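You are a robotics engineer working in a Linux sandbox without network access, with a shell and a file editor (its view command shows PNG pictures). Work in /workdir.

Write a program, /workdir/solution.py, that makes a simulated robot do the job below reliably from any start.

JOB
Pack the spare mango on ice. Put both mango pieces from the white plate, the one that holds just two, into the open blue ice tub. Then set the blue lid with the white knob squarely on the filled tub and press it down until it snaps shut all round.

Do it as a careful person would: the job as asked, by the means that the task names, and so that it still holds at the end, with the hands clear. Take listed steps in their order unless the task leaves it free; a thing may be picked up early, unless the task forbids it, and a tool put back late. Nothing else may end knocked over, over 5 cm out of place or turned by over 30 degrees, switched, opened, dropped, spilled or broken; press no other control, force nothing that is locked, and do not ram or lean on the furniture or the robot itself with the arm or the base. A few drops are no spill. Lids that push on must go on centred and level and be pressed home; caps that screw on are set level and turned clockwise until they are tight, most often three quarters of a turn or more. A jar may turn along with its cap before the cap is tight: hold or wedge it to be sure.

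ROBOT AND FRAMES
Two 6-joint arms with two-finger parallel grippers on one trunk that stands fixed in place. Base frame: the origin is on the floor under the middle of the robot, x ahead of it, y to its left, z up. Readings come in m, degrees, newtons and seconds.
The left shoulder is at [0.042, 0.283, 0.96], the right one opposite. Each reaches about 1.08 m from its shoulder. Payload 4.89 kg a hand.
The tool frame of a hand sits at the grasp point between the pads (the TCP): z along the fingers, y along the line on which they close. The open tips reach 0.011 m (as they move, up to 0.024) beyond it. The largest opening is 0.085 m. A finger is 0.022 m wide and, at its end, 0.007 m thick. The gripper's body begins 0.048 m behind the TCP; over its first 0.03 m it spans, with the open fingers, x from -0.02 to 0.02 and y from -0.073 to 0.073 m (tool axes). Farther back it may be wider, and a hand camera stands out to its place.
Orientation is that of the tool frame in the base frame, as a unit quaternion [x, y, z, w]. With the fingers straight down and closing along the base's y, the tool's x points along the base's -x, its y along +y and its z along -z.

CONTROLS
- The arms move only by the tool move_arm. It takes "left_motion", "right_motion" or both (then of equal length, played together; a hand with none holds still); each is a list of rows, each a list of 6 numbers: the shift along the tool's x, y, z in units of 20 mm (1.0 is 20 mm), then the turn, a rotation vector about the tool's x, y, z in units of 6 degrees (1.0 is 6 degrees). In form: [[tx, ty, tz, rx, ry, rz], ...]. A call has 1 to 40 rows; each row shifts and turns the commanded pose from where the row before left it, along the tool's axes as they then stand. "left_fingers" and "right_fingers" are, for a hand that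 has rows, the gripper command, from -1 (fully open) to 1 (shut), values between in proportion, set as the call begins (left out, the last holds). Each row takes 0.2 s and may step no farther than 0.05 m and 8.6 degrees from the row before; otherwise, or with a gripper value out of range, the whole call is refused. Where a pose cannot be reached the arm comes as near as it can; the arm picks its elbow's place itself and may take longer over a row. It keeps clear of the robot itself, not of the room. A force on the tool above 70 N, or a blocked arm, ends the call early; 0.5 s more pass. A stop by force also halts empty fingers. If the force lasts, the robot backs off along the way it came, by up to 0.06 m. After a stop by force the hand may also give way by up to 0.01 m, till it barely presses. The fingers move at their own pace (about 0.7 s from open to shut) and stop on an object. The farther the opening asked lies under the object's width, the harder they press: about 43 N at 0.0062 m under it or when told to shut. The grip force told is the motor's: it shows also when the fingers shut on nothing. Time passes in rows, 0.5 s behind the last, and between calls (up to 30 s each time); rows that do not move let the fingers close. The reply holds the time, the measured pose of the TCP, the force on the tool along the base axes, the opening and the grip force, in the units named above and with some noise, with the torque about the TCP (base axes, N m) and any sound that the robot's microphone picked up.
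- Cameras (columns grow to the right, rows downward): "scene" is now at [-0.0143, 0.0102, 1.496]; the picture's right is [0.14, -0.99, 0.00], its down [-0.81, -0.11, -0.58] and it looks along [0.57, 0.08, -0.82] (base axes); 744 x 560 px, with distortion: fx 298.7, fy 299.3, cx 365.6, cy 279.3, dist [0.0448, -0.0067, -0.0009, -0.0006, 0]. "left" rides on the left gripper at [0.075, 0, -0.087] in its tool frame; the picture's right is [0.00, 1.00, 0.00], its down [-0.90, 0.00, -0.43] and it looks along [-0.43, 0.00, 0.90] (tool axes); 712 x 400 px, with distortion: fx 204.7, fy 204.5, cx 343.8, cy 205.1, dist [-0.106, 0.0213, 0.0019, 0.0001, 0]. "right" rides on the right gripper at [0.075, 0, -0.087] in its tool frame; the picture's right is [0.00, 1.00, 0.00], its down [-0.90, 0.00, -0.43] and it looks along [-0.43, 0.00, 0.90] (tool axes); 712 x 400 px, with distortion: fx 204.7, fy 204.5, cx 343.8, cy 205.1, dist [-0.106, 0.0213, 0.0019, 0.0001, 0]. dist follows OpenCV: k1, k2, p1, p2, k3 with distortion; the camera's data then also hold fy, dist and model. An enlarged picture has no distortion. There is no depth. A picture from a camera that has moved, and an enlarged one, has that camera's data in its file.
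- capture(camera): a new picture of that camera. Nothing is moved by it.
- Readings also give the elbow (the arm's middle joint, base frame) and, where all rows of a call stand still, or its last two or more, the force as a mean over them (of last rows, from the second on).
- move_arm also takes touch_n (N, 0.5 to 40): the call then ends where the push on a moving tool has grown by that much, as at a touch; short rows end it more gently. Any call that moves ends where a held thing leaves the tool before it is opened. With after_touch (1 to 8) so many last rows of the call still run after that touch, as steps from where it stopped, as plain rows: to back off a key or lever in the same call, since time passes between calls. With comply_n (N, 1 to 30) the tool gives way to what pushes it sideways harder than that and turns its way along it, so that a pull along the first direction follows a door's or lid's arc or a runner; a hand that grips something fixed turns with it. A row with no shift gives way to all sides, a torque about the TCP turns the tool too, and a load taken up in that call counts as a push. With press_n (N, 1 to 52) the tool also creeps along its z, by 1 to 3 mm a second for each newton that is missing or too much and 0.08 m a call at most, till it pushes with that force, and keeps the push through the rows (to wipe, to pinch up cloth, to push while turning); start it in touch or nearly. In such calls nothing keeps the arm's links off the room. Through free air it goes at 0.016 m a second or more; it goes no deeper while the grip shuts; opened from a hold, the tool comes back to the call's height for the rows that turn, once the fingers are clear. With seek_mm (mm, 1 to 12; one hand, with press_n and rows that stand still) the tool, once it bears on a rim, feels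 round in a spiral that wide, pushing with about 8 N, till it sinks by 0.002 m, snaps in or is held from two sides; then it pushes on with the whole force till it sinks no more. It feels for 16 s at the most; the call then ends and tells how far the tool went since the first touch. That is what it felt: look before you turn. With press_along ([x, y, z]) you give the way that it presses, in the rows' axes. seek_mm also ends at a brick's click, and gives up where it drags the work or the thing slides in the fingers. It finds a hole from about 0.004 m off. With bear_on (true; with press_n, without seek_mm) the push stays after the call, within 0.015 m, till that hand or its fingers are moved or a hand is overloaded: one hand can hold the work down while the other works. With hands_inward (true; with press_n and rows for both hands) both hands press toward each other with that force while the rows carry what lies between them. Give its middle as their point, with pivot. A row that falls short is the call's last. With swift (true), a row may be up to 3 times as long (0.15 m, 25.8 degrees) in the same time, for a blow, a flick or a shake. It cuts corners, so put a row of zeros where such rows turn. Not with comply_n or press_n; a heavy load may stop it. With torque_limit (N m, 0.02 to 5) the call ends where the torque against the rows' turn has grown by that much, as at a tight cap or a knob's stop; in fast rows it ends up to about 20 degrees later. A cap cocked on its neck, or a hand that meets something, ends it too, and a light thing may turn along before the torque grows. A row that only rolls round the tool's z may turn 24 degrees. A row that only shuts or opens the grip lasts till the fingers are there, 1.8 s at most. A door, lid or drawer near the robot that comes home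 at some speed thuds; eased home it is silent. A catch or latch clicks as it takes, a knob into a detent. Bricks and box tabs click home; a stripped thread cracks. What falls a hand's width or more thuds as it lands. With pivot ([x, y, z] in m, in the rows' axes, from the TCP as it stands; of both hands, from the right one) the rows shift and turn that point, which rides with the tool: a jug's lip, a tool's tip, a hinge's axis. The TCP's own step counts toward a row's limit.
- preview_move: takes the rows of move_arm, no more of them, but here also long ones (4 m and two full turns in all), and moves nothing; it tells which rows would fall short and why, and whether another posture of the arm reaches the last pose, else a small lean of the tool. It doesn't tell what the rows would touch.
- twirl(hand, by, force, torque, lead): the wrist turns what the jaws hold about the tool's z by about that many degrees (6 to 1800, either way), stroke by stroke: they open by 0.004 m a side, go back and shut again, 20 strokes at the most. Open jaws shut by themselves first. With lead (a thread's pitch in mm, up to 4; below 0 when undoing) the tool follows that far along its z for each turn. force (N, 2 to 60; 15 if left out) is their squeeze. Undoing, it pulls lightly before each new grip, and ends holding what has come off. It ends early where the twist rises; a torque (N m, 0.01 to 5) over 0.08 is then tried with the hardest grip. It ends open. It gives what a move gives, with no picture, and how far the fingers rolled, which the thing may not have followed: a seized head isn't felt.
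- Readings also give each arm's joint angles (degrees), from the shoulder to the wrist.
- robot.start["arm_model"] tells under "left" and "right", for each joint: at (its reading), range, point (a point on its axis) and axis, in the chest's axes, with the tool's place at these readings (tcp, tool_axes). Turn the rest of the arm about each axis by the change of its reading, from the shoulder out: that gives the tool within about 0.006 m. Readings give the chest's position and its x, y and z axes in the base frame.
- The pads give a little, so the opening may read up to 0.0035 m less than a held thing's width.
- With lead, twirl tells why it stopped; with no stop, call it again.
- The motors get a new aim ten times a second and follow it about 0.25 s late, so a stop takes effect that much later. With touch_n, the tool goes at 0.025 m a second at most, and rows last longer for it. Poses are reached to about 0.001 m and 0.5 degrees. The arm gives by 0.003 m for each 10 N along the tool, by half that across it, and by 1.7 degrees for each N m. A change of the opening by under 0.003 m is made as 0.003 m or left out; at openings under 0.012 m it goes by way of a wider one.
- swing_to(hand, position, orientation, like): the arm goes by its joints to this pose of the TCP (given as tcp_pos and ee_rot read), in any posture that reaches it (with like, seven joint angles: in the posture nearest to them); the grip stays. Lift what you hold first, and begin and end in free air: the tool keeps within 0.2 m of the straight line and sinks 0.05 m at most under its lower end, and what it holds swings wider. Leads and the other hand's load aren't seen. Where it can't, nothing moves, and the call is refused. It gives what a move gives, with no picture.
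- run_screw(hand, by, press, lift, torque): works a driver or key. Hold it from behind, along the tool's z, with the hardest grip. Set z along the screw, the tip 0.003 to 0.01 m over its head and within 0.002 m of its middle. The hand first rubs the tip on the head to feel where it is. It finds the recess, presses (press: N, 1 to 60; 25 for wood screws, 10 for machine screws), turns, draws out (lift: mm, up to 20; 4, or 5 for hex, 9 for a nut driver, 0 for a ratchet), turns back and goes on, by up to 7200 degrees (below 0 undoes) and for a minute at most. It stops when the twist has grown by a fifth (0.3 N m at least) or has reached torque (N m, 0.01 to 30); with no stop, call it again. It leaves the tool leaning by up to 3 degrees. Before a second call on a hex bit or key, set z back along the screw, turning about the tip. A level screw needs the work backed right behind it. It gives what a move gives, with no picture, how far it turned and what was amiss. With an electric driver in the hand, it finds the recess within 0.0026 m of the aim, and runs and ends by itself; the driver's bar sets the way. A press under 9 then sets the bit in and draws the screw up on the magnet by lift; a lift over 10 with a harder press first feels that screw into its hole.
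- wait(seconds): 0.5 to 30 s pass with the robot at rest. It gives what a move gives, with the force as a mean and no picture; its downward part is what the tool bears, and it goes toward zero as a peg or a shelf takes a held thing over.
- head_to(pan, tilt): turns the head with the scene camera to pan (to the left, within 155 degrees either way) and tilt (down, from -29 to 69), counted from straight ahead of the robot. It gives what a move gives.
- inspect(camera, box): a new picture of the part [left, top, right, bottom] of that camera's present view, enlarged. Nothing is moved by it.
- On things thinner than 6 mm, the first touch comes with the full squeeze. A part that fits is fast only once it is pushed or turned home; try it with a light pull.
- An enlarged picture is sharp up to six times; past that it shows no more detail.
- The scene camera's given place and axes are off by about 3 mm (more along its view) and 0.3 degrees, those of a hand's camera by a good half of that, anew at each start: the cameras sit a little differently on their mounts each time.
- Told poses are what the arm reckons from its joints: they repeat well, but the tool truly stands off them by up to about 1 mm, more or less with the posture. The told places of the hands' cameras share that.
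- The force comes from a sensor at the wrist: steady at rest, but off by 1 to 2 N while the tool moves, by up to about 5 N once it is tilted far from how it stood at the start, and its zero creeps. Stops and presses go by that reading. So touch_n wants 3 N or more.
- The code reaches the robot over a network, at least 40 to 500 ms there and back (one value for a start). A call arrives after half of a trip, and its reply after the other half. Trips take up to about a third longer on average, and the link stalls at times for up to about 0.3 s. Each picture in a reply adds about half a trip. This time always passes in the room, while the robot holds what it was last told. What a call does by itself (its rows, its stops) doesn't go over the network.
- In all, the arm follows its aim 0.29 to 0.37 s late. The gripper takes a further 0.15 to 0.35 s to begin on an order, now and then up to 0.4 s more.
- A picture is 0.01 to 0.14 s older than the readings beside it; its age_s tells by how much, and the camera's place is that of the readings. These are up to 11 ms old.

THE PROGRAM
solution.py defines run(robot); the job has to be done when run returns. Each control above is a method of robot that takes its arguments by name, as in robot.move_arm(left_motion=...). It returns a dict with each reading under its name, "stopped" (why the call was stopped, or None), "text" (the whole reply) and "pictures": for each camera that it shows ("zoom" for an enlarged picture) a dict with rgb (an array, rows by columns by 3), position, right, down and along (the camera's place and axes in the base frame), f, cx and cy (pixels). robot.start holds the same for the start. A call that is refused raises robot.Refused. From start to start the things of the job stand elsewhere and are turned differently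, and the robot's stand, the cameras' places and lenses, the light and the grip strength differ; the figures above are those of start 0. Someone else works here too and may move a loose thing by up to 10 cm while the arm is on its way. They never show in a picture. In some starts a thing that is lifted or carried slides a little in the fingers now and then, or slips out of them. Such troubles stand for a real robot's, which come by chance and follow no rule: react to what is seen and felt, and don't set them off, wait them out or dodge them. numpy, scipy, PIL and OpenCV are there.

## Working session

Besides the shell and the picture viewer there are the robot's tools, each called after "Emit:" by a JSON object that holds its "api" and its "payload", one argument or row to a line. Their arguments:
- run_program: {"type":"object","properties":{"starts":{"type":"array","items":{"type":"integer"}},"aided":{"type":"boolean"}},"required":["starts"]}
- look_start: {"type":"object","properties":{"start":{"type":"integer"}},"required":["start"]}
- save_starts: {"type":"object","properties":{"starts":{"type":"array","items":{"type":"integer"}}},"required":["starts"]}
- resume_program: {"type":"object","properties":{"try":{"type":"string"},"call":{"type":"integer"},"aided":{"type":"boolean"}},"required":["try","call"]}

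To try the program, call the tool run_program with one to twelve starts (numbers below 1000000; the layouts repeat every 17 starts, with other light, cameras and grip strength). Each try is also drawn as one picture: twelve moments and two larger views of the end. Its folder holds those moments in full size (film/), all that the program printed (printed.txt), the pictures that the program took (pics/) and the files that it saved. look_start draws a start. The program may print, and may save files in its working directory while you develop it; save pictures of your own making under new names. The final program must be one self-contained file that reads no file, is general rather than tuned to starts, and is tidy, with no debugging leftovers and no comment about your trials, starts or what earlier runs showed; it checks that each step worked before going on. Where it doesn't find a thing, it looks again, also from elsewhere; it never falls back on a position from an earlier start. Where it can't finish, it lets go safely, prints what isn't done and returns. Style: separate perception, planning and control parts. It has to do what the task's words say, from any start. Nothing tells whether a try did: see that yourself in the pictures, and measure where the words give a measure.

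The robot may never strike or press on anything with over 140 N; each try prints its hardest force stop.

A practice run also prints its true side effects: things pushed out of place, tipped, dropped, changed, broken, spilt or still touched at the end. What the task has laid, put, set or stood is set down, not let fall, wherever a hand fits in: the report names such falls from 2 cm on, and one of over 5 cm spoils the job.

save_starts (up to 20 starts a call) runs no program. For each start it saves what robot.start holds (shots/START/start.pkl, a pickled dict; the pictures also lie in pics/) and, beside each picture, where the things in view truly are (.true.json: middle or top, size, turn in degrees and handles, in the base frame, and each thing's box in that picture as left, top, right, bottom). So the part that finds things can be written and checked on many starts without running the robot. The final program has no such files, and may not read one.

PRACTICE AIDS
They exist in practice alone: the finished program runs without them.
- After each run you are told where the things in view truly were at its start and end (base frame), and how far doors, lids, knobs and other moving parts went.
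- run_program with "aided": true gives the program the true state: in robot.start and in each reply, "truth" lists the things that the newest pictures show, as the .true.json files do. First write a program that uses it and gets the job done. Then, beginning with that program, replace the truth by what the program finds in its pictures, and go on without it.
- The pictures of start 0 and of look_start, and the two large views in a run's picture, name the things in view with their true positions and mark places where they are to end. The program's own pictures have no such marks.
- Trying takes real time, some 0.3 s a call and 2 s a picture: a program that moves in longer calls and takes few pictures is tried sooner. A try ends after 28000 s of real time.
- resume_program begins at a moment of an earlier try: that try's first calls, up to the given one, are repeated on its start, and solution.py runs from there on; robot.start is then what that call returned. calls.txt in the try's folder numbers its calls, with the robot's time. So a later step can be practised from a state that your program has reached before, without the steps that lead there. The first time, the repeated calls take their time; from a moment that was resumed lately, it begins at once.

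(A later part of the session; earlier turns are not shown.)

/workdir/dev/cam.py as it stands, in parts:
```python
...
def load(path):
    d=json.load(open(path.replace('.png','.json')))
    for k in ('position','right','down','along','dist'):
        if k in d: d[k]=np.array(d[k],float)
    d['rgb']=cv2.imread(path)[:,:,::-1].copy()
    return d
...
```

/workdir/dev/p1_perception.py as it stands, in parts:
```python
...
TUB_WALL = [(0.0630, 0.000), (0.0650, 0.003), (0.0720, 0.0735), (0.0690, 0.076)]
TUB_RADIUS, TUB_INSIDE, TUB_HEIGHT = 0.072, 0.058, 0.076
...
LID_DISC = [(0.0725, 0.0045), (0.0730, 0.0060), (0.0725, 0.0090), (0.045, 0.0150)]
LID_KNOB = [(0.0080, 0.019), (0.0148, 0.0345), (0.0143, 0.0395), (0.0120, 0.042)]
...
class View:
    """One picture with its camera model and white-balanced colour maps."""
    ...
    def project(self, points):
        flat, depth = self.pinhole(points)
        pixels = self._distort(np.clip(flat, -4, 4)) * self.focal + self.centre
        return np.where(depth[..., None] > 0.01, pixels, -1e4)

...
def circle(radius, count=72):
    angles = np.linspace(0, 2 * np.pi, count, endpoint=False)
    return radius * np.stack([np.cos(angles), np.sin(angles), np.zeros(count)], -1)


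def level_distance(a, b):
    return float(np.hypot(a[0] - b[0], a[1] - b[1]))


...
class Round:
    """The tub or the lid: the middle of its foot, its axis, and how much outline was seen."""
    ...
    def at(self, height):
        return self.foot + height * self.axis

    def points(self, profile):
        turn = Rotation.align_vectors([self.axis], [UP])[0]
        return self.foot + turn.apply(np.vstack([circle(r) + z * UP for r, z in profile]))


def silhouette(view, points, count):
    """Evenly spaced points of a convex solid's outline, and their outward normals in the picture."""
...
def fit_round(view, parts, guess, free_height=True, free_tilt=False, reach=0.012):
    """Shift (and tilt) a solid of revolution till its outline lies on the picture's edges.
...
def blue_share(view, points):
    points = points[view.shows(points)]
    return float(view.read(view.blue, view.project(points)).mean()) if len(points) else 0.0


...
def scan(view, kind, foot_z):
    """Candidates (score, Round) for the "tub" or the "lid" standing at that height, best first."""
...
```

```bash
cd /workdir; cat dev/base.py dev/aided1.py dev/proxy.py dev/ev1.py dev/mont.py
```

```text
import numpy as np, cv2, json, pickle
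from scipy.spatial.transform import Rotation as Rot
DOWN = np.diag([-1.0, 1.0, -1.0])
def ori(yaw=0.0, pitch=0.0):
    return Rot.from_euler('z', yaw, degrees=True).as_matrix() @ Rot.from_euler('y', pitch, degrees=True).as_matrix() @ DOWN
class Arm:
    def __init__(s, robot, side):
        s.robot, s.side = robot, side
        s.take(robot.start)
    def take(s, r):
        s.r = r
        s.p = np.array(r[s.side+'_tcp_pos']); s.R = Rot.from_quat(r[s.side+'_ee_rot']).as_matrix()
        s.f = np.array(r[s.side+'_ft_force']); s.w = r[s.side+'_grip_width']; s.g = r[s.side+'_grip_force']
    def rows(s, p, R, step=0.04, turn=7.0, p0=None, R0=None):
        p0 = s.p if p0 is None else p0; R0 = s.R if R0 is None else R0
        rv = Rot.from_matrix(R0.T @ R).as_rotvec()
        n = int(max(1, np.ceil(np.linalg.norm(p-p0)/step), np.ceil(np.degrees(np.linalg.norm(rv))/turn)))
        out = []; Rk = R0
        for k in range(n):
            out.append([*(Rk.T @ (p-p0)/n/0.02), *(np.degrees(rv)/n/6)])
            Rk = Rk @ Rot.from_rotvec(rv/n).as_matrix()
        return [[float(v) for v in r] for r in out]
    def call(s, rows, fingers=None, **kw):
        a = {s.side+'_motion': rows}
        if fingers is not None: a[s.side+'_fingers'] = float(fingers)
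        r = s.robot.move_arm(**a, **kw); s.take(r); return r
    def go(s, p, R=None, step=0.04, fingers=None, **kw):
        R = s.R if R is None else R
        return s.call(s.rows(np.array(p, float), R, step), fingers, **kw)
def thing(tr, name):
    tr = tr['things'] if isinstance(tr, dict) else tr
    return [t for t in tr if t['name'] == name]
def cmd(w): return 1 - w/0.0425
Z=[[0]*6]
def show(tag, A):
    r=A.r
    print(tag, 't',r['clock'],'p',A.p,'F',A.f,'T',r[A.side+'_torque'],'w',A.w,'g',A.g,(r['stopped'] or '')[:90],r.get('heard',''))
def brief(r, names=('mango piece','ice tub lid','ice tub')):
    print('      ',[(t['name'],t['centre'],t['yaw'],t['tilt']) for t in r['truth'] if t['name'] in names and t['centre'][2]<1.08])
import numpy as np, cv2, json, pickle
from scipy.spatial.transform import Rotation as Rot
DOWN = np.diag([-1.0, 1.0, -1.0])
def ori(yaw=0.0, pitch=0.0):
    return Rot.from_euler('z', yaw, degrees=True).as_matrix() @ Rot.from_euler('y', pitch, degrees=True).as_matrix() @ DOWN
class Arm:
    def __init__(s, robot, side):
        s.robot, s.side = robot, side
        s.take(robot.start)
    def take(s, r):
        s.r = r
        s.p = np.array(r[s.side+'_tcp_pos']); s.R = Rot.from_quat(r[s.side+'_ee_rot']).as_matrix()
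        s.f = np.array(r[s.side+'_ft_force']); s.w = r[s.side+'_grip_width']; s.g = r[s.side+'_grip_force']
    def rows(s, p, R, step=0.04, turn=7.0, p0=None, R0=None):
        p0 = s.p if p0 is None else p0; R0 = s.R if R0 is None else R0
        rv = Rot.from_matrix(R0.T @ R).as_rotvec()
        n = int(max(1, np.ceil(np.linalg.norm(p-p0)/step), np.ceil(np.degrees(np.linalg.norm(rv))/turn)))
        out = []; Rk = R0
        for k in range(n):
            out.append([*(Rk.T @ (p-p0)/n/0.02), *(np.degrees(rv)/n/6)])
            Rk = Rk @ Rot.from_rotvec(rv/n).as_matrix()
        return [[float(v) for v in r] for r in out]
    def call(s, rows, fingers=None, **kw):
        a = {s.side+'_motion': rows}
        if fingers is not None: a[s.side+'_fingers'] = float(fingers)
        r = s.robot.move_arm(**a, **kw); s.take(r); return r
    def go(s, p, R=None, step=0.04, fingers=None, **kw):
        R = s.R if R is None else R
        return s.call(s.rows(np.array(p, float), R, step), fingers, **kw)
def thing(tr, name):
    tr = tr['things'] if isinstance(tr, dict) else tr
    return [t for t in tr if t['name'] == name]
def cmd(w): return 1 - w/0.0425
Z=[[0]*6]
def show(tag, A):
    r=A.r
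    print(tag, 't',r['clock'],'p',A.p,'F',A.f,'T',r[A.side+'_torque'],'w',A.w,'g',A.g,(r['stopped'] or '')[:90],r.get('heard',''))
def brief(r, names=('mango piece','ice tub lid','ice tub')):
    print('      ',[(t['name'],t['centre'],t['yaw'],t['tilt']) for t in r['truth'] if t['name'] in names and t['centre'][2]<1.08])
def box(robot, cam, pic, P, rad):
    pass
def run(robot):
    global _TAG
    def truth(name, cam='scene'):
        r = robot.capture(camera=cam)
        return [t for t in thing(r['truth'], name) if t['centre'][2] < 1.0]
    sc = robot.start['pictures']['scene']
    def zoom_scene(P):
        d = np.array(P) - sc['position']; z = d @ sc['along']
        u = sc['cx'] + sc['f']*(d@sc['right'])/z; v = sc['cy'] + sc['f']*(d@sc['down'])/z
        return robot.inspect(camera='scene', box=[int(u-62), int(v-47), int(u+62), int(v+47)])
    tr = robot.start['truth']
    tub = np.array(thing(tr,'ice tub')[0]['centre']); lid = np.array(thing(tr,'ice tub lid')[0]['centre'])
    ms = sorted([t for t in thing(tr,'mango piece') if t['centre'][2]<0.9 and t['centre'][1]<0.35], key=lambda t:t['centre'][1])
    _TAG='scene_tub'; zoom_scene(tub); _TAG='scene_lid'; zoom_scene(lid)
    L, R = Arm(robot,'left'), Arm(robot,'right')
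    R.go([0.45,-0.36,1.18],ori())
    for k,m in enumerate(ms):
        c = np.array(m['centre']); dy = 0 if k==0 else 9
        for attempt in range(4):
            _TAG='find'
            cands=[t for t in truth('mango piece') if np.hypot(*(np.array(t['centre'])-tub)[:2])>0.06]
            if not cands: cands=[t for t in truth('mango piece','left') if np.hypot(*(np.array(t['centre'])-tub)[:2])>0.06]
            if not cands: break
            m=min(cands,key=lambda t:np.linalg.norm(np.array(t['centre'])-c)); c=np.array(m['centre'])
            if c[0]>0.8 or c[1]>0.4: break
            yaw=(m['yaw']+dy+180)%180-180
            O=ori(yaw)
            look=c[:2]-0.06*O[:2,0]
            L.go([*look,max(L.p[2],0.98)],O,fingers=cmd(0.05)); L.go([*look,0.98],O)
            _TAG='top_mango'; robot.inspect(camera='left',box=[254,60,434,200])
            L.go([c[0],c[1],0.93],O)
            _TAG='near_mango'; now=truth('mango piece','left')
            if min(np.linalg.norm(np.array(t['centre'])-c) for t in now)>0.004: print('MOVED'); L.go([c[0],c[1],0.98],O); continue
            L.go([c[0],c[1],c[2]+0.0165],O,step=0.01,touch_n=4)
            now=truth('mango piece','left')
            if min(np.linalg.norm(np.array(t['centre'])-c) for t in now)>0.004: print('MOVED LATE'); L.go([c[0],c[1],0.98],O); continue
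            w=0.0305
            while w>0.022:
                L.call(Z,cmd(w))
                if L.g>=0.8: break
                L.call(Z,cmd(w+0.0035)); w-=0.0005
            print('grip at',w)
            L.go([c[0],c[1],0.965],O,step=0.015)
            if L.r['stopped'] or L.g<0.3: print('LOST?')
            _TAG='lifted'; now=truth('mango piece','left')
            if max(t['centre'][2] for t in now)<0.92: print('SLIP at lift'); continue
            O=ori(); t=tub[:2]+[0.024 if k==0 else -0.024,0]
            L.go([*t,0.965],O,step=0.02)
            _TAG='over_tub'; r=robot.capture(camera='left')
            if max([t['centre'][2] for t in thing(r['truth'],'mango piece')]+[0])<0.92: print('SLIP on way'); continue
            _TAG='find'; tub=np.array(truth('ice tub')[0]['centre']); t=tub[:2]+[0.024 if k==0 else -0.024,0]
            L.go([*t,0.965],O); L.go([*t,0.92],O,step=0.01); L.go([*t,0.9065],O,step=0.002,touch_n=3)
            L.call(Z,cmd(w+0.008)); L.go([*t,0.98],O,step=0.02)
            L.go([tub[0]+0.06,tub[1],1.04],O)
            _TAG='top_tub'; robot.inspect(camera='left',box=[224,30,464,210])
            break
    L.go([0.45,0.33,1.18],ori())
    O=ori()
    for attempt in range(4):
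        _TAG='find'; lid=np.array(truth('ice tub lid')[0]['centre'])
        R.go([lid[0]+0.06,lid[1],1.04],O,fingers=cmd(0.06))
        _TAG='top_lid'; robot.inspect(camera='right',box=[224,30,464,210])
        R.go([lid[0],lid[1],0.94],O)
        _TAG='near_lid'
        if np.linalg.norm(np.array(truth('ice tub lid','right')[0]['centre'])-lid)>0.004: print('MOVED'); R.go([lid[0],lid[1],1.04],O); continue
        R.go([lid[0],lid[1],lid[2]+0.024],O,step=0.01,touch_n=5)
        R.call(Z,1); R.go([lid[0],lid[1],0.99],O,step=0.02)
        if R.w<0.02: print('SLIP lid'); continue
        _TAG='held_lid'; robot.inspect(camera='right',box=[204,90,484,310])
        R.go([tub[0],tub[1],0.99],O,step=0.02)
        if R.w<0.02: print('SLIP lid'); continue
        _TAG='hover'; r=zoom_scene(tub+[0,0,0.02]); tub=np.array(truth('ice tub')[0]['centre']); lid=np.array(truth('ice tub lid')[0]['centre'])
        t=R.p[:2]+tub[:2]-lid[:2]
        R.go([*t,0.99],O,step=0.02); R.go([*t,0.955],O,step=0.003,touch_n=4)
        R.call(Z,cmd(0.06)); R.go([*t,1.04],O); R.go([t[0]+0.06,t[1],1.04],O,fingers=1)
        _TAG='top_set'; robot.inspect(camera='right',box=[224,30,464,210])
        _TAG='scene_set'; zoom_scene(tub+[0,0,0.02])
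        lid=np.array(truth('ice tub lid')[0]['centre'])
        R.go([*lid[:2],1.04],O); R.go([*lid[:2],1.0],O); R.go([*lid[:2],0.975],O,step=0.002,touch_n=4)
        for n in (20,30,40,52):
            R.call(Z*3,press_n=n)
            if 'heard' in R.r: break
        R.go([*lid[:2],1.04],O); R.go([0.45,-0.36,1.18],O,fingers=-1)
        _TAG='scene_end'; zoom_scene(tub+[0,0,0.02])
        break


# ---- development wrapper: logs readings and true changes (never part of the final program)
class _Proxy:
    NAMES = ('mango piece', 'ice tub lid', 'ice tub', 'side plate')
    def __init__(s, robot):
        s._r = robot; s.start = robot.start; s.Refused = robot.Refused; s.n = 0; s.known = []; s.log = []; s.pics = []
        s.note('start', {}, robot.start)
    def note(s, name, kw, r):
        import pickle
        line = '#%d %s' % (s.n, name)
        if name in ('move_arm', 'wait'):
            for side in ('left', 'right'):
                if side + '_motion' in kw:
                    line += ' %s t%.1f p%s F%s w%.1f g%.1f' % (side[0], r['clock'], r[side+'_tcp_pos'], r[side+'_ft_force'], r[side+'_grip_width']*1000, r[side+'_grip_force'])
        if r.get('stopped'): line += ' STOP ' + r['stopped'][:100]
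        if r.get('heard'): line += ' HEARD ' + str(r['heard'])
        tr = [t for t in r.get('truth', []) if 'size' in t and t['centre'][2] < 1.08]
        for t in tr:
            if t['name'] not in s.NAMES: continue
            if not any(k['name'] == t['name'] and np.linalg.norm(np.subtract(k['centre'], t['centre'])) < 0.0015 and abs(k['tilt']-t['tilt']) < 2 and abs(k['yaw']-t['yaw']) < 3 for k in s.known):
                line += ' [%s %s y%d t%d]' % (t['name'].split()[-1], t['centre'], t['yaw'], t['tilt'])
        names = {t['name'] for t in tr}
        s.known = tr + [k for k in s.known if k['name'] not in names or k['name'] == 'mango piece'][:12]
        print(line)
        for c, p in r.get('pictures', {}).items():
            d = {k: v for k, v in p.items() if k != 'rgb'}
            d['jpg'] = cv2.imencode('.png', p['rgb'])[1]; d['truth'] = tr; d['call'] = s.n; d['camera'] = kw.get('camera', c); d['kind'] = c
            d['tag'] = globals().get('_TAG', '')
            with open('pic_%03d_%s.pkl' % (s.n, c), 'wb') as f: pickle.dump(d, f)
    def __getattr__(s, name):
        def f(**kw):
            r = getattr(s._r, name)(**kw); s.n += 1; s.note(name, kw, r); return r
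        return f
_run = run
def run(robot):
    _run(_Proxy(robot))


# ---- development wrapper: logs readings and true changes (never part of the final program)
class _Proxy:
    NAMES = ('mango piece', 'ice tub lid', 'ice tub', 'side plate')
    def __init__(s, robot):
        s._r = robot; s.start = robot.start; s.Refused = robot.Refused; s.n = 0; s.known = []; s.log = []; s.pics = []
        s.note('start', {}, robot.start)
    def note(s, name, kw, r):
        import pickle
        line = '#%d %s' % (s.n, name)
        if name in ('move_arm', 'wait'):
            for side in ('left', 'right'):
                if side + '_motion' in kw:
                    line += ' %s t%.1f p%s F%s w%.1f g%.1f' % (side[0], r['clock'], r[side+'_tcp_pos'], r[side+'_ft_force'], r[side+'_grip_width']*1000, r[side+'_grip_force'])
        if r.get('stopped'): line += ' STOP ' + r['stopped'][:100]
        if r.get('heard'): line += ' HEARD ' + str(r['heard'])
        tr = [t for t in r.get('truth', []) if 'size' in t and t['centre'][2] < 1.08]
        for t in tr:
            if t['name'] not in s.NAMES: continue
            if not any(k['name'] == t['name'] and np.linalg.norm(np.subtract(k['centre'], t['centre'])) < 0.0015 and abs(k['tilt']-t['tilt']) < 2 and abs(k['yaw']-t['yaw']) < 3 for k in s.known):
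                line += ' [%s %s y%d t%d]' % (t['name'].split()[-1], t['centre'], t['yaw'], t['tilt'])
        names = {t['name'] for t in tr}
        s.known = tr + [k for k in s.known if k['name'] not in names or k['name'] == 'mango piece'][:12]
        print(line)
        for c, p in r.get('pictures', {}).items():
            d = {k: v for k, v in p.items() if k != 'rgb'}
            d['jpg'] = cv2.imencode('.png', p['rgb'])[1]; d['truth'] = tr; d['call'] = s.n; d['camera'] = kw.get('camera', c); d['kind'] = c
            d['tag'] = globals().get('_TAG', '')
            with open('pic_%03d_%s.pkl' % (s.n, c), 'wb') as f: pickle.dump(d, f)
    def __getattr__(s, name):
        def f(**kw):
            r = getattr(s._r, name)(**kw); s.n += 1; s.note(name, kw, r); return r
        return f
_run = run
def run(robot):
    _run(_Proxy(robot))
import sys,glob,pickle,json,time; sys.path.insert(0,'/workdir/dev')
from p1_perception import *
np.set_printoptions(precision=1,suppress=True)
for s in sorted(int(x.split('/')[1]) for x in glob.glob('shots/*')):
    d=pickle.load(open(f'shots/{s}/start.pkl','rb'))
    T=[t for c in ('scene','left','right') for t in json.load(open(f'shots/{s}/pics/000_{c}.true.json'))['things']]
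    tr=lambda n:[np.array(t['centre']) for t in T if t['name']==n]
    t0=time.time(); v=View(d['pictures']['scene']); z=find_worktop(v); t1=time.time()-t0
    if z is None: print(s,'NO WORKTOP'); continue
    o='%d z%.3f %.1fs'%(s,z,t1)
    for kind,n in(('tub','ice tub'),('lid','ice tub lid')):
        a=find_round(v,kind,z,free_height=False)
        o+=' %s %s'%(kind,'NONE' if a is None else '%s %.2f'%((a.foot-tr(n)[0])[:2]*1000,a.seen))
    pp=find_plated_pair(v,z)
    o+=' all %d pair '%len(find_pieces(v,z+.006))+('NONE' if pp is None else ' '.join('%.0f/%.2f'%(min(level_distance(p.centre,m) for m in tr('mango piece'))*1000,p.area/PIECE_AREA) for p in pp))
    if pp: 
        pl,c=find_plate(v,(pp[0].centre+pp[1].centre)/2,z); o+=' plate %s %.3f'%((pl-(pp[0].centre+pp[1].centre)/2)[:2]*1000,c)
    print(o)
import sys
from PIL import Image, ImageDraw
out=sys.argv[1]; n=int(sys.argv[2]); fs=sys.argv[3:]
sc=1.0
if fs[0].startswith('x'): sc=float(fs[0][1:]); fs=fs[1:]
ims=[Image.open(f).convert('RGB') for f in fs]
ims=[i.resize((int(i.width*sc),int(i.height*sc)),Image.LANCZOS) for i in ims]
w=max(i.width for i in ims); h=max(i.height for i in ims)
W=Image.new('RGB',(w*n,h*((len(ims)+n-1)//n)))
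for k,i in enumerate(ims):
    ImageDraw.Draw(i).text((3,3),'/'.join(fs[k].split('/')[-3:]),fill=(255,0,0))
    W.paste(i,(w*(k%n),h*(k//n)))
W.save(out)
```

```bash
cd /workdir; python3 dev/mont.py /tmp/a.png 2 shots/2/pics/000_scene.png shots/10/pics/000_scene.png shots/13/pics/000_scene.png shots/15/pics/000_scene.png; cat > dev/dbg1.py <<'E'
import sys,glob,pickle,json,time; sys.path.insert(0,'/workdir/dev')
from p1_perception import *
np.set_printoptions(precision=3,suppress=True)
for s in range(17):
    d=pickle.load(open(f'shots/{s}/start.pkl','rb'))
    T=[t for c in ('scene','left','right') for t in json.load(open(f'shots/{s}/pics/000_{c}.true.json'))['things']]
    tr=lambda n:[np.array(t['centre']) for t in T if t['name']==n]
    v=View(d['pictures']['scene'])
    c=scan(v,'tub',0.85)
    g=Round(np.array([*tr('ice tub')[0][:2],0.85]))
    t,sh=fit_round(v,[(TUB_WALL,True,140)],g)
    print(s,[(round(a,2),round(level_distance(b.foot,g.foot),3)) for a,b in c],t.foot-g.foot,sh,blue_share(v, circle(0.045) + t.at(TUB_HEIGHT)))
E
python3 dev/dbg1.py
```

```text
0 [(0.27, 0.008)] [ 0.003  0.002 -0.006] [0.7357142857142858] 0.0
1 [(0.4, 0.009)] [ 0.002  0.008 -0.004] [0.7857142857142857] 0.0
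2 [] [-0.005  0.003  0.004] [0.6785714285714286] 0.0
3 [(0.42, 0.005)] [0.002 0.003 0.003] [0.85] 0.0
4 [(0.3, 0.008)] [0.003 0.004 0.003] [0.75] 0.0
5 [(0.4, 0.007)] [0.001 0.005 0.001] [0.9071428571428571] 0.0
6 [(0.3, 0.01)] [0.003 0.001 0.007] [0.7714285714285715] 0.0
7 [(0.35, 0.007)] [-0.002 -0.001 -0.002] [0.7357142857142858] 0.0
8 [(0.29, 0.008)] [ 0.004 -0.002  0.002] [0.6785714285714286] 0.0
9 [(0.36, 0.009)] [ 0.003  0.005 -0.005] [0.7785714285714286] 0.0
10 [] [-0.005  0.001 -0.001] [0.6857142857142857] 0.0
11 [] [0.006 0.    0.002] [0.5928571428571429] 0.0
12 [(0.24, 0.006)] [ 0.005 -0.001  0.004] [0.7142857142857143] 0.0
13 [] [ 0.008 -0.002 -0.   ] [0.6928571428571428] 0.0
14 [(0.32, 0.006)] [0.003 0.002 0.002] [0.8142857142857143] 0.0
15 [(0.21, 0.005)] [ 0.011 -0.002 -0.005] [0.7142857142857143] 0.0
16 [(0.42, 0.008)] [-0.002  0.001 -0.003] [0.8571428571428571] 0.0
```

View /tmp/a.png

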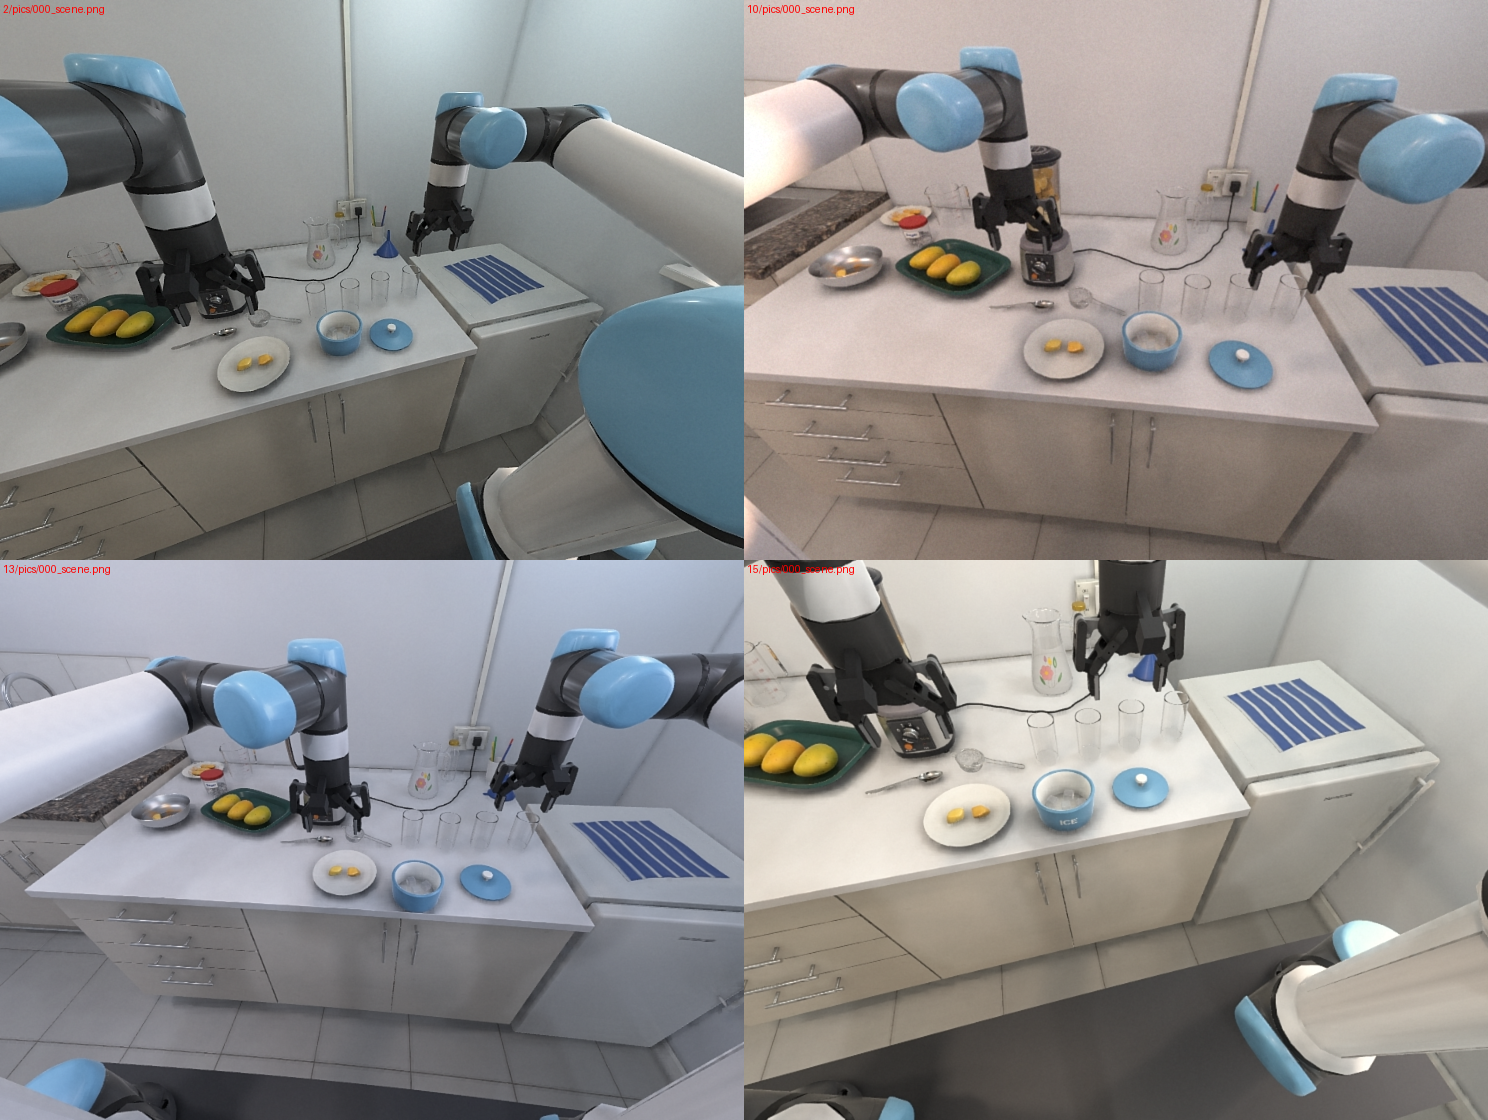

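```bash
cd /workdir; cat > dev/lib.py <<'E'
import sys,glob,pickle,json,time; sys.path.insert(0,'/workdir/dev')
import numpy as np, cv2
def load(f):
    d=pickle.load(open(f,'rb')); d['rgb']=cv2.imdecode(d['jpg'],1); d['file']=f; return d
def pics(pattern,tag=None):
    for f in sorted(glob.glob(pattern)):
        d=load(f)
        if tag is None or d['tag'] in tag.split(','): yield d
def tr(d,n): return [t for t in d['truth'] if t['name']==n]
def save(path,ims,n,sc=1.0):
    ims=[cv2.resize(i,None,fx=sc,fy=sc,interpolation=cv2.INTER_AREA) for i in ims]
    w=max(i.shape[1] for i in ims); h=max(i.shape[0] for i in ims)
    W=np.zeros((h*((len(ims)+n-1)//n),w*n,3),np.uint8)
    for k,i in enumerate(ims): W[h*(k//n):h*(k//n)+i.shape[0],w*(k%n):w*(k%n)+i.shape[1]]=i
    cv2.imwrite(path,W[...,::-1])
def dots(im,px,col=(255,0,0),r=1):
    for p in np.asarray(px).reshape(-1,2):
        if np.all(np.abs(p)<5000): cv2.circle(im,(int(round(p[0]*16)),int(round(p[1]*16))),r*16,col,-1,cv2.LINE_AA,4)
E
cat > dev/dbg2.py <<'E'
from lib import *
import p1_perception as P
from p1_perception import *
np.set_printoptions(precision=1,suppress=True,linewidth=200)
ims=[]
for d in pics('runs/010_start*/pic_*.pkl','scene_tub,scene_lid,top_tub,top_lid,held_lid,top_set,scene_set,scene_end,hover'):
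    v=View(d); tag=d['tag']
    if 'tub' in tag or tag=='hover':
        if not tr(d,'ice tub'): continue
        t=tr(d,'ice tub')[0]; g=Round(np.array(t['centre'])-[0,0,0.038]); parts=[(TUB_WALL,True,140)]
    else:
        t=tr(d,'ice tub lid')[0]; g=Round(np.array(t['centre'])-[0,0,0.021]); parts=[(LID_DISC, True, 120), (LID_KNOB, False, 40)]
    a,sh=fit_round(v,parts,g,free_height=False); b,sh2=fit_round(v,parts,g,free_height=True)
    print(d['file'][5:23],tag,'z%.4f'%g.foot[2],(a.foot-g.foot)*1000,np.round(sh,2)*100,(b.foot-g.foot)*1000,np.round(sh2,2)*100)
    if 'start1' in d['file']:
        im=d['rgb'].copy()
        for pr,_,c in parts: dots(im,v.project(silhouette(v,a.points(pr),c)[0]))
        ims.append(im)
save('/tmp/a.png',ims,3,0.8)
E
cd dev; cd ..; PYTHONPATH=dev python3 dev/dbg2.py | sort -k2,2 -s
```

```text
Traceback (most recent call last):
  File "/workdir/dev/dbg2.py", line 1, in <module>
    from lib import *
  File "/workdir/dev/lib.py", line 2, in <module>
    import numpy as np, cv2
ModuleNotFoundError: No module named 'cv2'
```

View /tmp/a.png

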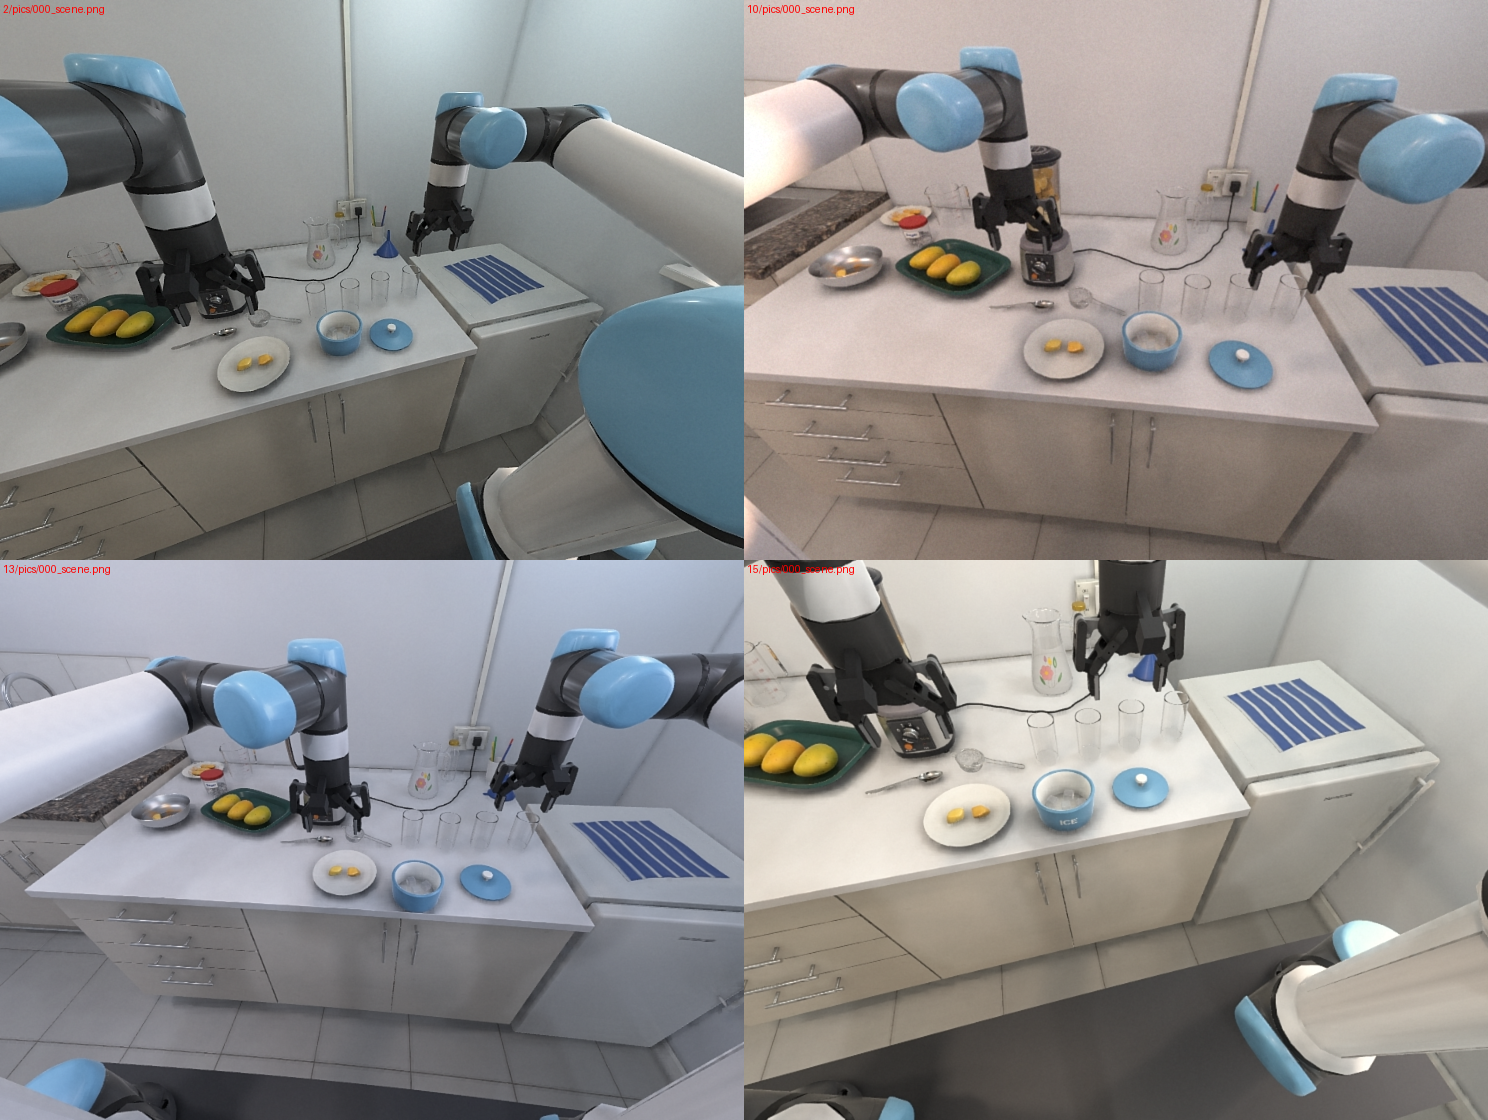

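```bash
cd /workdir; python3 dev/dbg2.py | sort -k2,2 -s
```

```text
010_start1/pic_075 held_lid z0.9460 [-2.2  0.8  0. ] [44. 38.] [-2.3  0.1  3.1] [85. 62.]
010_start2/pic_073 held_lid z0.9440 [ 1.  -3.6  0. ] [75. 62.] [ 0.8 -3.3  0.8] [76. 62.]
010_start3/pic_075 held_lid z0.9460 [ 1.1 -0.5 -0. ] [80. 48.] [ 1.1 -0.6 -1.1] [80. 62.]
010_start4/pic_073 held_lid z0.9460 [-0.6  2.4  0. ] [85. 60.] [-0.6  2.3  1.3] [85. 60.]
010_start1/pic_077 hover z0.8500 [-2.1  7.2  0. ] [40.] [-1.9  7.2 -0.2] [39.]
010_start1/pic_078 hover z0.8500 [-0.4  8.  -0. ] [62.] [ 4.6  7.7 -6.1] [62.]
010_start1/pic_079 hover z0.8500 [-0.3  8.1 -0. ] [61.] [ 4.6  7.7 -6.2] [62.]
010_start2/pic_075 hover z0.8500 [-4.   2.4  0. ] [41.] [-5.6  2.7  2. ] [41.]
010_start2/pic_076 hover z0.8500 [-1.   2.5 -0. ] [61.] [ 2.   2.1 -3.8] [62.]
010_start2/pic_077 hover z0.8500 [-1.3  2.5 -0. ] [62.] [ 3.6  1.8 -6. ] [62.]
010_start3/pic_077 hover z0.8500 [3.2 2.1 0. ] [39.] [-0.8  2.7  4.7] [37.]
010_start3/pic_078 hover z0.8500 [ 4.8  2.9 -0. ] [61.] [ 5.1  2.9 -0.3] [61.]
010_start3/pic_079 hover z0.8500 [ 4.8  2.9 -0. ] [61.] [ 5.5  2.8 -0.8] [61.]
010_start4/pic_075 hover z0.8500 [3.6 3.2 0. ] [43.] [-0.4  3.5  4.7] [44.]
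010_start4/pic_076 hover z0.8500 [ 5.3  4.3 -0. ] [63.] [ 9.5  4.1 -5. ] [63.]
010_start4/pic_077 hover z0.8500 [ 5.2  4.3 -0. ] [63.] [10.5  4.1 -6.4] [63.]
010_start1/pic_095 scene_end z0.9220 [-3.   7.6 -0. ] [62. 98.] [-3.2  7.6  0.1] [62. 98.]
010_start2/pic_093 scene_end z0.9220 [-3.4  2.5  0. ] [62. 98.] [-6.9  3.2  3. ] [62. 98.]
010_start3/pic_095 scene_end z0.9220 [4.1 2.4 0. ] [59. 85.] [-2.6  2.8  5.4] [62. 90.]
010_start1/pic_002 scene_lid z0.8500 [-2.2  8.5 -0. ] [100.  95.] [-2.4  8.6  0.2] [100.  95.]
010_start2/pic_002 scene_lid z0.8500 [-6.   3.1 -0. ] [ 96. 100.] [-7.2  3.7  1.2] [ 92. 100.]
010_start3/pic_002 scene_lid z0.8500 [2.1 1.8 0. ] [100.  98.] [-3.2  3.8  6.3] [100.  98.]
010_start4/pic_002 scene_lid z0.8500 [1.7 2.7 0. ] [100.  98.] [-2.8  4.6  5.2] [100. 100.]
010_start1/pic_086 scene_set z0.9240 [-3.5  7.5 -0. ] [61. 98.] [-2.7  7.4 -0.6] [61. 98.]
010_start1/pic_087 scene_set z0.9240 [-2.8  8.3 -0. ] [ 64. 100.] [ 1.5  7.9 -3.6] [ 62. 100.]
010_start2/pic_084 scene_set z0.9240 [-4.6  2.5  0. ] [61. 98.] [-7.7  3.1  2.6] [64. 98.]
010_start2/pic_085 scene_set z0.9240 [-3.5  3.  -0. ] [ 64. 100.] [-3.   2.9 -0.5] [ 64. 100.]
010_start3/pic_086 scene_set z0.9240 [3.2 2.3 0. ] [59. 85.] [-3.2  2.7  5. ] [64. 95.]
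010_start3/pic_087 scene_set z0.9240 [3.6 2.8 0. ] [ 62. 100.] [0.3 3.1 2.7] [ 62. 100.]
010_start4/pic_084 scene_set z0.9240 [3.7 3.6 0. ] [59. 88.] [-2.   3.8  4.5] [62. 98.]
010_start4/pic_085 scene_set z0.9240 [4.1 4.4 0. ] [ 62. 100.] [ 4.7  4.4 -0.4] [ 62. 100.]
010_start1/pic_001 scene_tub z0.8500 [-3.4  7.5 -0. ] [75.] [ 0.1  7.1 -3. ] [83.]
010_start2/pic_001 scene_tub z0.8500 [-4.3  2.7 -0. ] [84.] [-3.9  2.6 -0.4] [84.]
010_start3/pic_001 scene_tub z0.8500 [3.3 2.1 0. ] [82.] [0.8 2.6 2.3] [81.]
010_start4/pic_001 scene_tub z0.8500 [3.7 3.3 0. ] [82.] [2.2 3.5 1.3] [82.]
010_start1/pic_069 top_lid z0.8500 [-3.5  0.1  0. ] [57. 68.] [-2.5  0.1  4.6] [100. 100.]
010_start2/pic_067 top_lid z0.8500 [-0.1 -2.8  0. ] [100. 100.] [ 0.2 -2.8  1.9] [100. 100.]
010_start3/pic_069 top_lid z0.8500 [ 1.1 -0.4 -0. ] [100. 100.] [ 1.1 -0.4 -0.1] [100. 100.]
010_start4/pic_067 top_lid z0.8500 [-1.3  3.1  0. ] [100. 100.] [-0.9  3.   2.2] [100. 100.]
010_start1/pic_085 top_set z0.9240 [-3.3  0.3  0. ] [57. 52.] [-2.   0.3  3.5] [ 99. 100.]
010_start2/pic_083 top_set z0.9240 [ 0.1 -3.   0. ] [100. 100.] [ 0.3 -3.   0.8] [100. 100.]
010_start3/pic_085 top_set z0.9240 [ 1.4 -0.4 -0. ] [100. 100.] [ 1.1 -0.4 -1.2] [100. 100.]
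010_start4/pic_083 top_set z0.9240 [-1.7  2.7  0. ] [100. 100.] [-1.4  2.8  1.3] [100. 100.]
010_start1/pic_032 top_tub z0.8500 [ 0.8  1.3 -0. ] [100.] [ 0.8  1.2 -0.3] [100.]
010_start1/pic_065 top_tub z0.8500 [ 0.7  1.2 -0. ] [100.] [ 0.7  1.2 -0.2] [100.]
010_start2/pic_032 top_tub z0.8500 [-2.  -1.2  0. ] [59.] [-1.3 -1.4  2.4] [96.]
010_start2/pic_063 top_tub z0.8500 [-2.1 -1.1  0. ] [56.] [-1.3 -1.3  2.6] [96.]
010_start3/pic_032 top_tub z0.8500 [-1.7  0.7 -0. ] [61.] [-2.6  0.6 -2.8] [100.]
010_start3/pic_065 top_tub z0.8500 [-1.4  0.9 -0. ] [56.] [-2.4  0.8 -3. ] [100.]
010_start4/pic_032 top_tub z0.8500 [ 0.3 -0.5  0. ] [100.] [ 0.4 -0.5  0.1] [100.]
010_start4/pic_063 top_tub z0.8500 [ 0.2 -0.4 -0. ] [100.] [ 0.2 -0.4 -0.2] [100.]Traceback (most recent call last):
  File "/workdir/dev/dbg2.py", line 12, in <module>
    t=tr(d,'ice tub lid')[0]; g=Round(np.array(t['centre'])-[0,0,0.021]); parts=[(LID_DISC, True, 120), (LID_KNOB, False, 40)]
      ~~~~~~~~~~~~~~~~~~~^^^
IndexError: list index out of range
```

View /tmp/a.png

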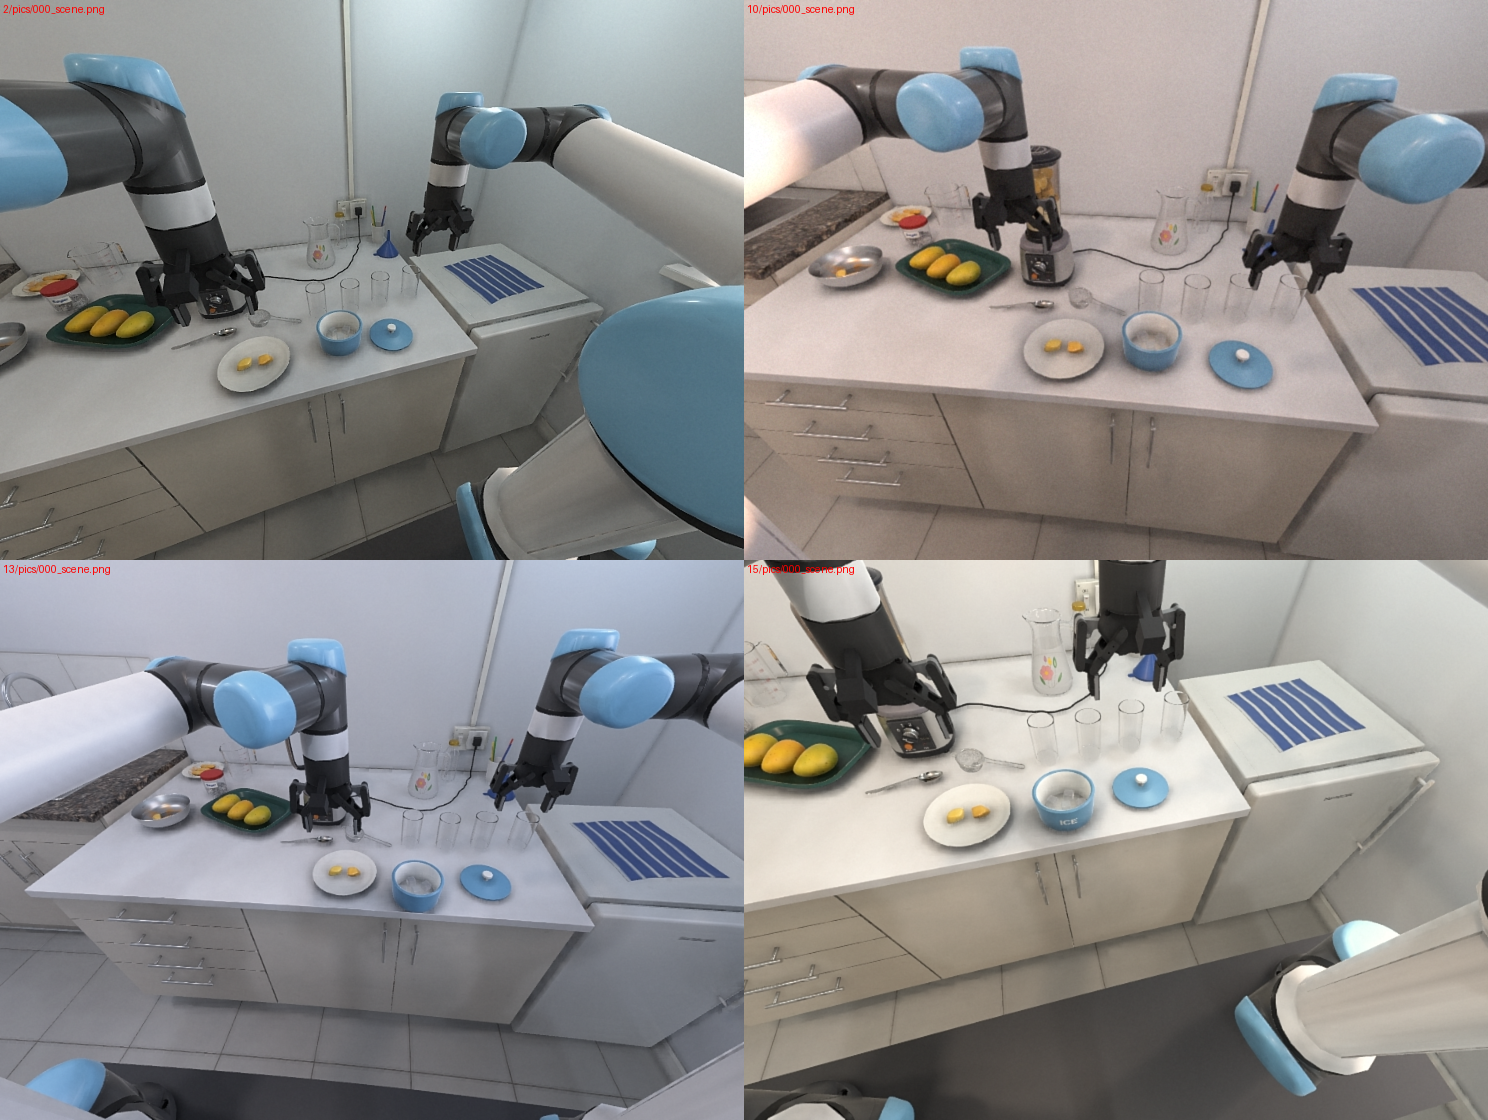

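```bash
cd /workdir; sed -i "s/        t=tr(d,'ice tub lid')\[0\]/        if not tr(d,'ice tub lid'): continue\n        t=tr(d,'ice tub lid')[0]/" dev/dbg2.py; python3 dev/dbg2.py | grep -E "start[56]" | grep -E "top|held"| sort -k2,2 -s; ls -la /tmp/a.png
```

```text
010_start5/pic_075 held_lid z0.9430 [-0.4 -0.9  0. ] [47. 40.] [-0.4 -0.8  3. ] [86. 62.]
010_start6/pic_081 held_lid z0.9450 [ 0.1 -0.8  0. ] [51. 42.] [ 0.  -0.6  2.7] [86. 62.]
010_start5/pic_069 top_lid z0.8500 [-0.8 -0.8  0. ] [ 87. 100.] [-0.3 -1.1  3. ] [100. 100.]
010_start6/pic_075 top_lid z0.8500 [-0.6 -0.3  0. ] [68. 90.] [ 0.2 -0.2  3.9] [100. 100.]
010_start5/pic_085 top_set z0.9240 [-0.6 -0.3  0. ] [ 88. 100.] [-0.5 -0.6  1.9] [ 88. 100.]
010_start6/pic_091 top_set z0.9240 [-0.7 -0.5  0. ] [ 68. 100.] [ 0.1 -0.2  2.6] [ 98. 100.]
010_start5/pic_032 top_tub z0.8500 [ 1.  -0.3 -0. ] [91.] [ 1.  -0.3 -0.6] [91.]
010_start5/pic_065 top_tub z0.8500 [ 1.  -0.7 -0. ] [91.] [ 0.9 -0.5 -0.9] [91.]
010_start6/pic_034 top_tub z0.8500 [ 0.9 -1.8 -0. ] [88.] [ 0.4 -1.9 -1.7] [98.]
010_start6/pic_071 top_tub z0.8500 [ 0.7 -1.4 -0. ] [85.] [ 0.1 -1.5 -1.8] [97.]
-rw-r--r-- 1 agent agent 3658296 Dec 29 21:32 /tmp/a.png
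```

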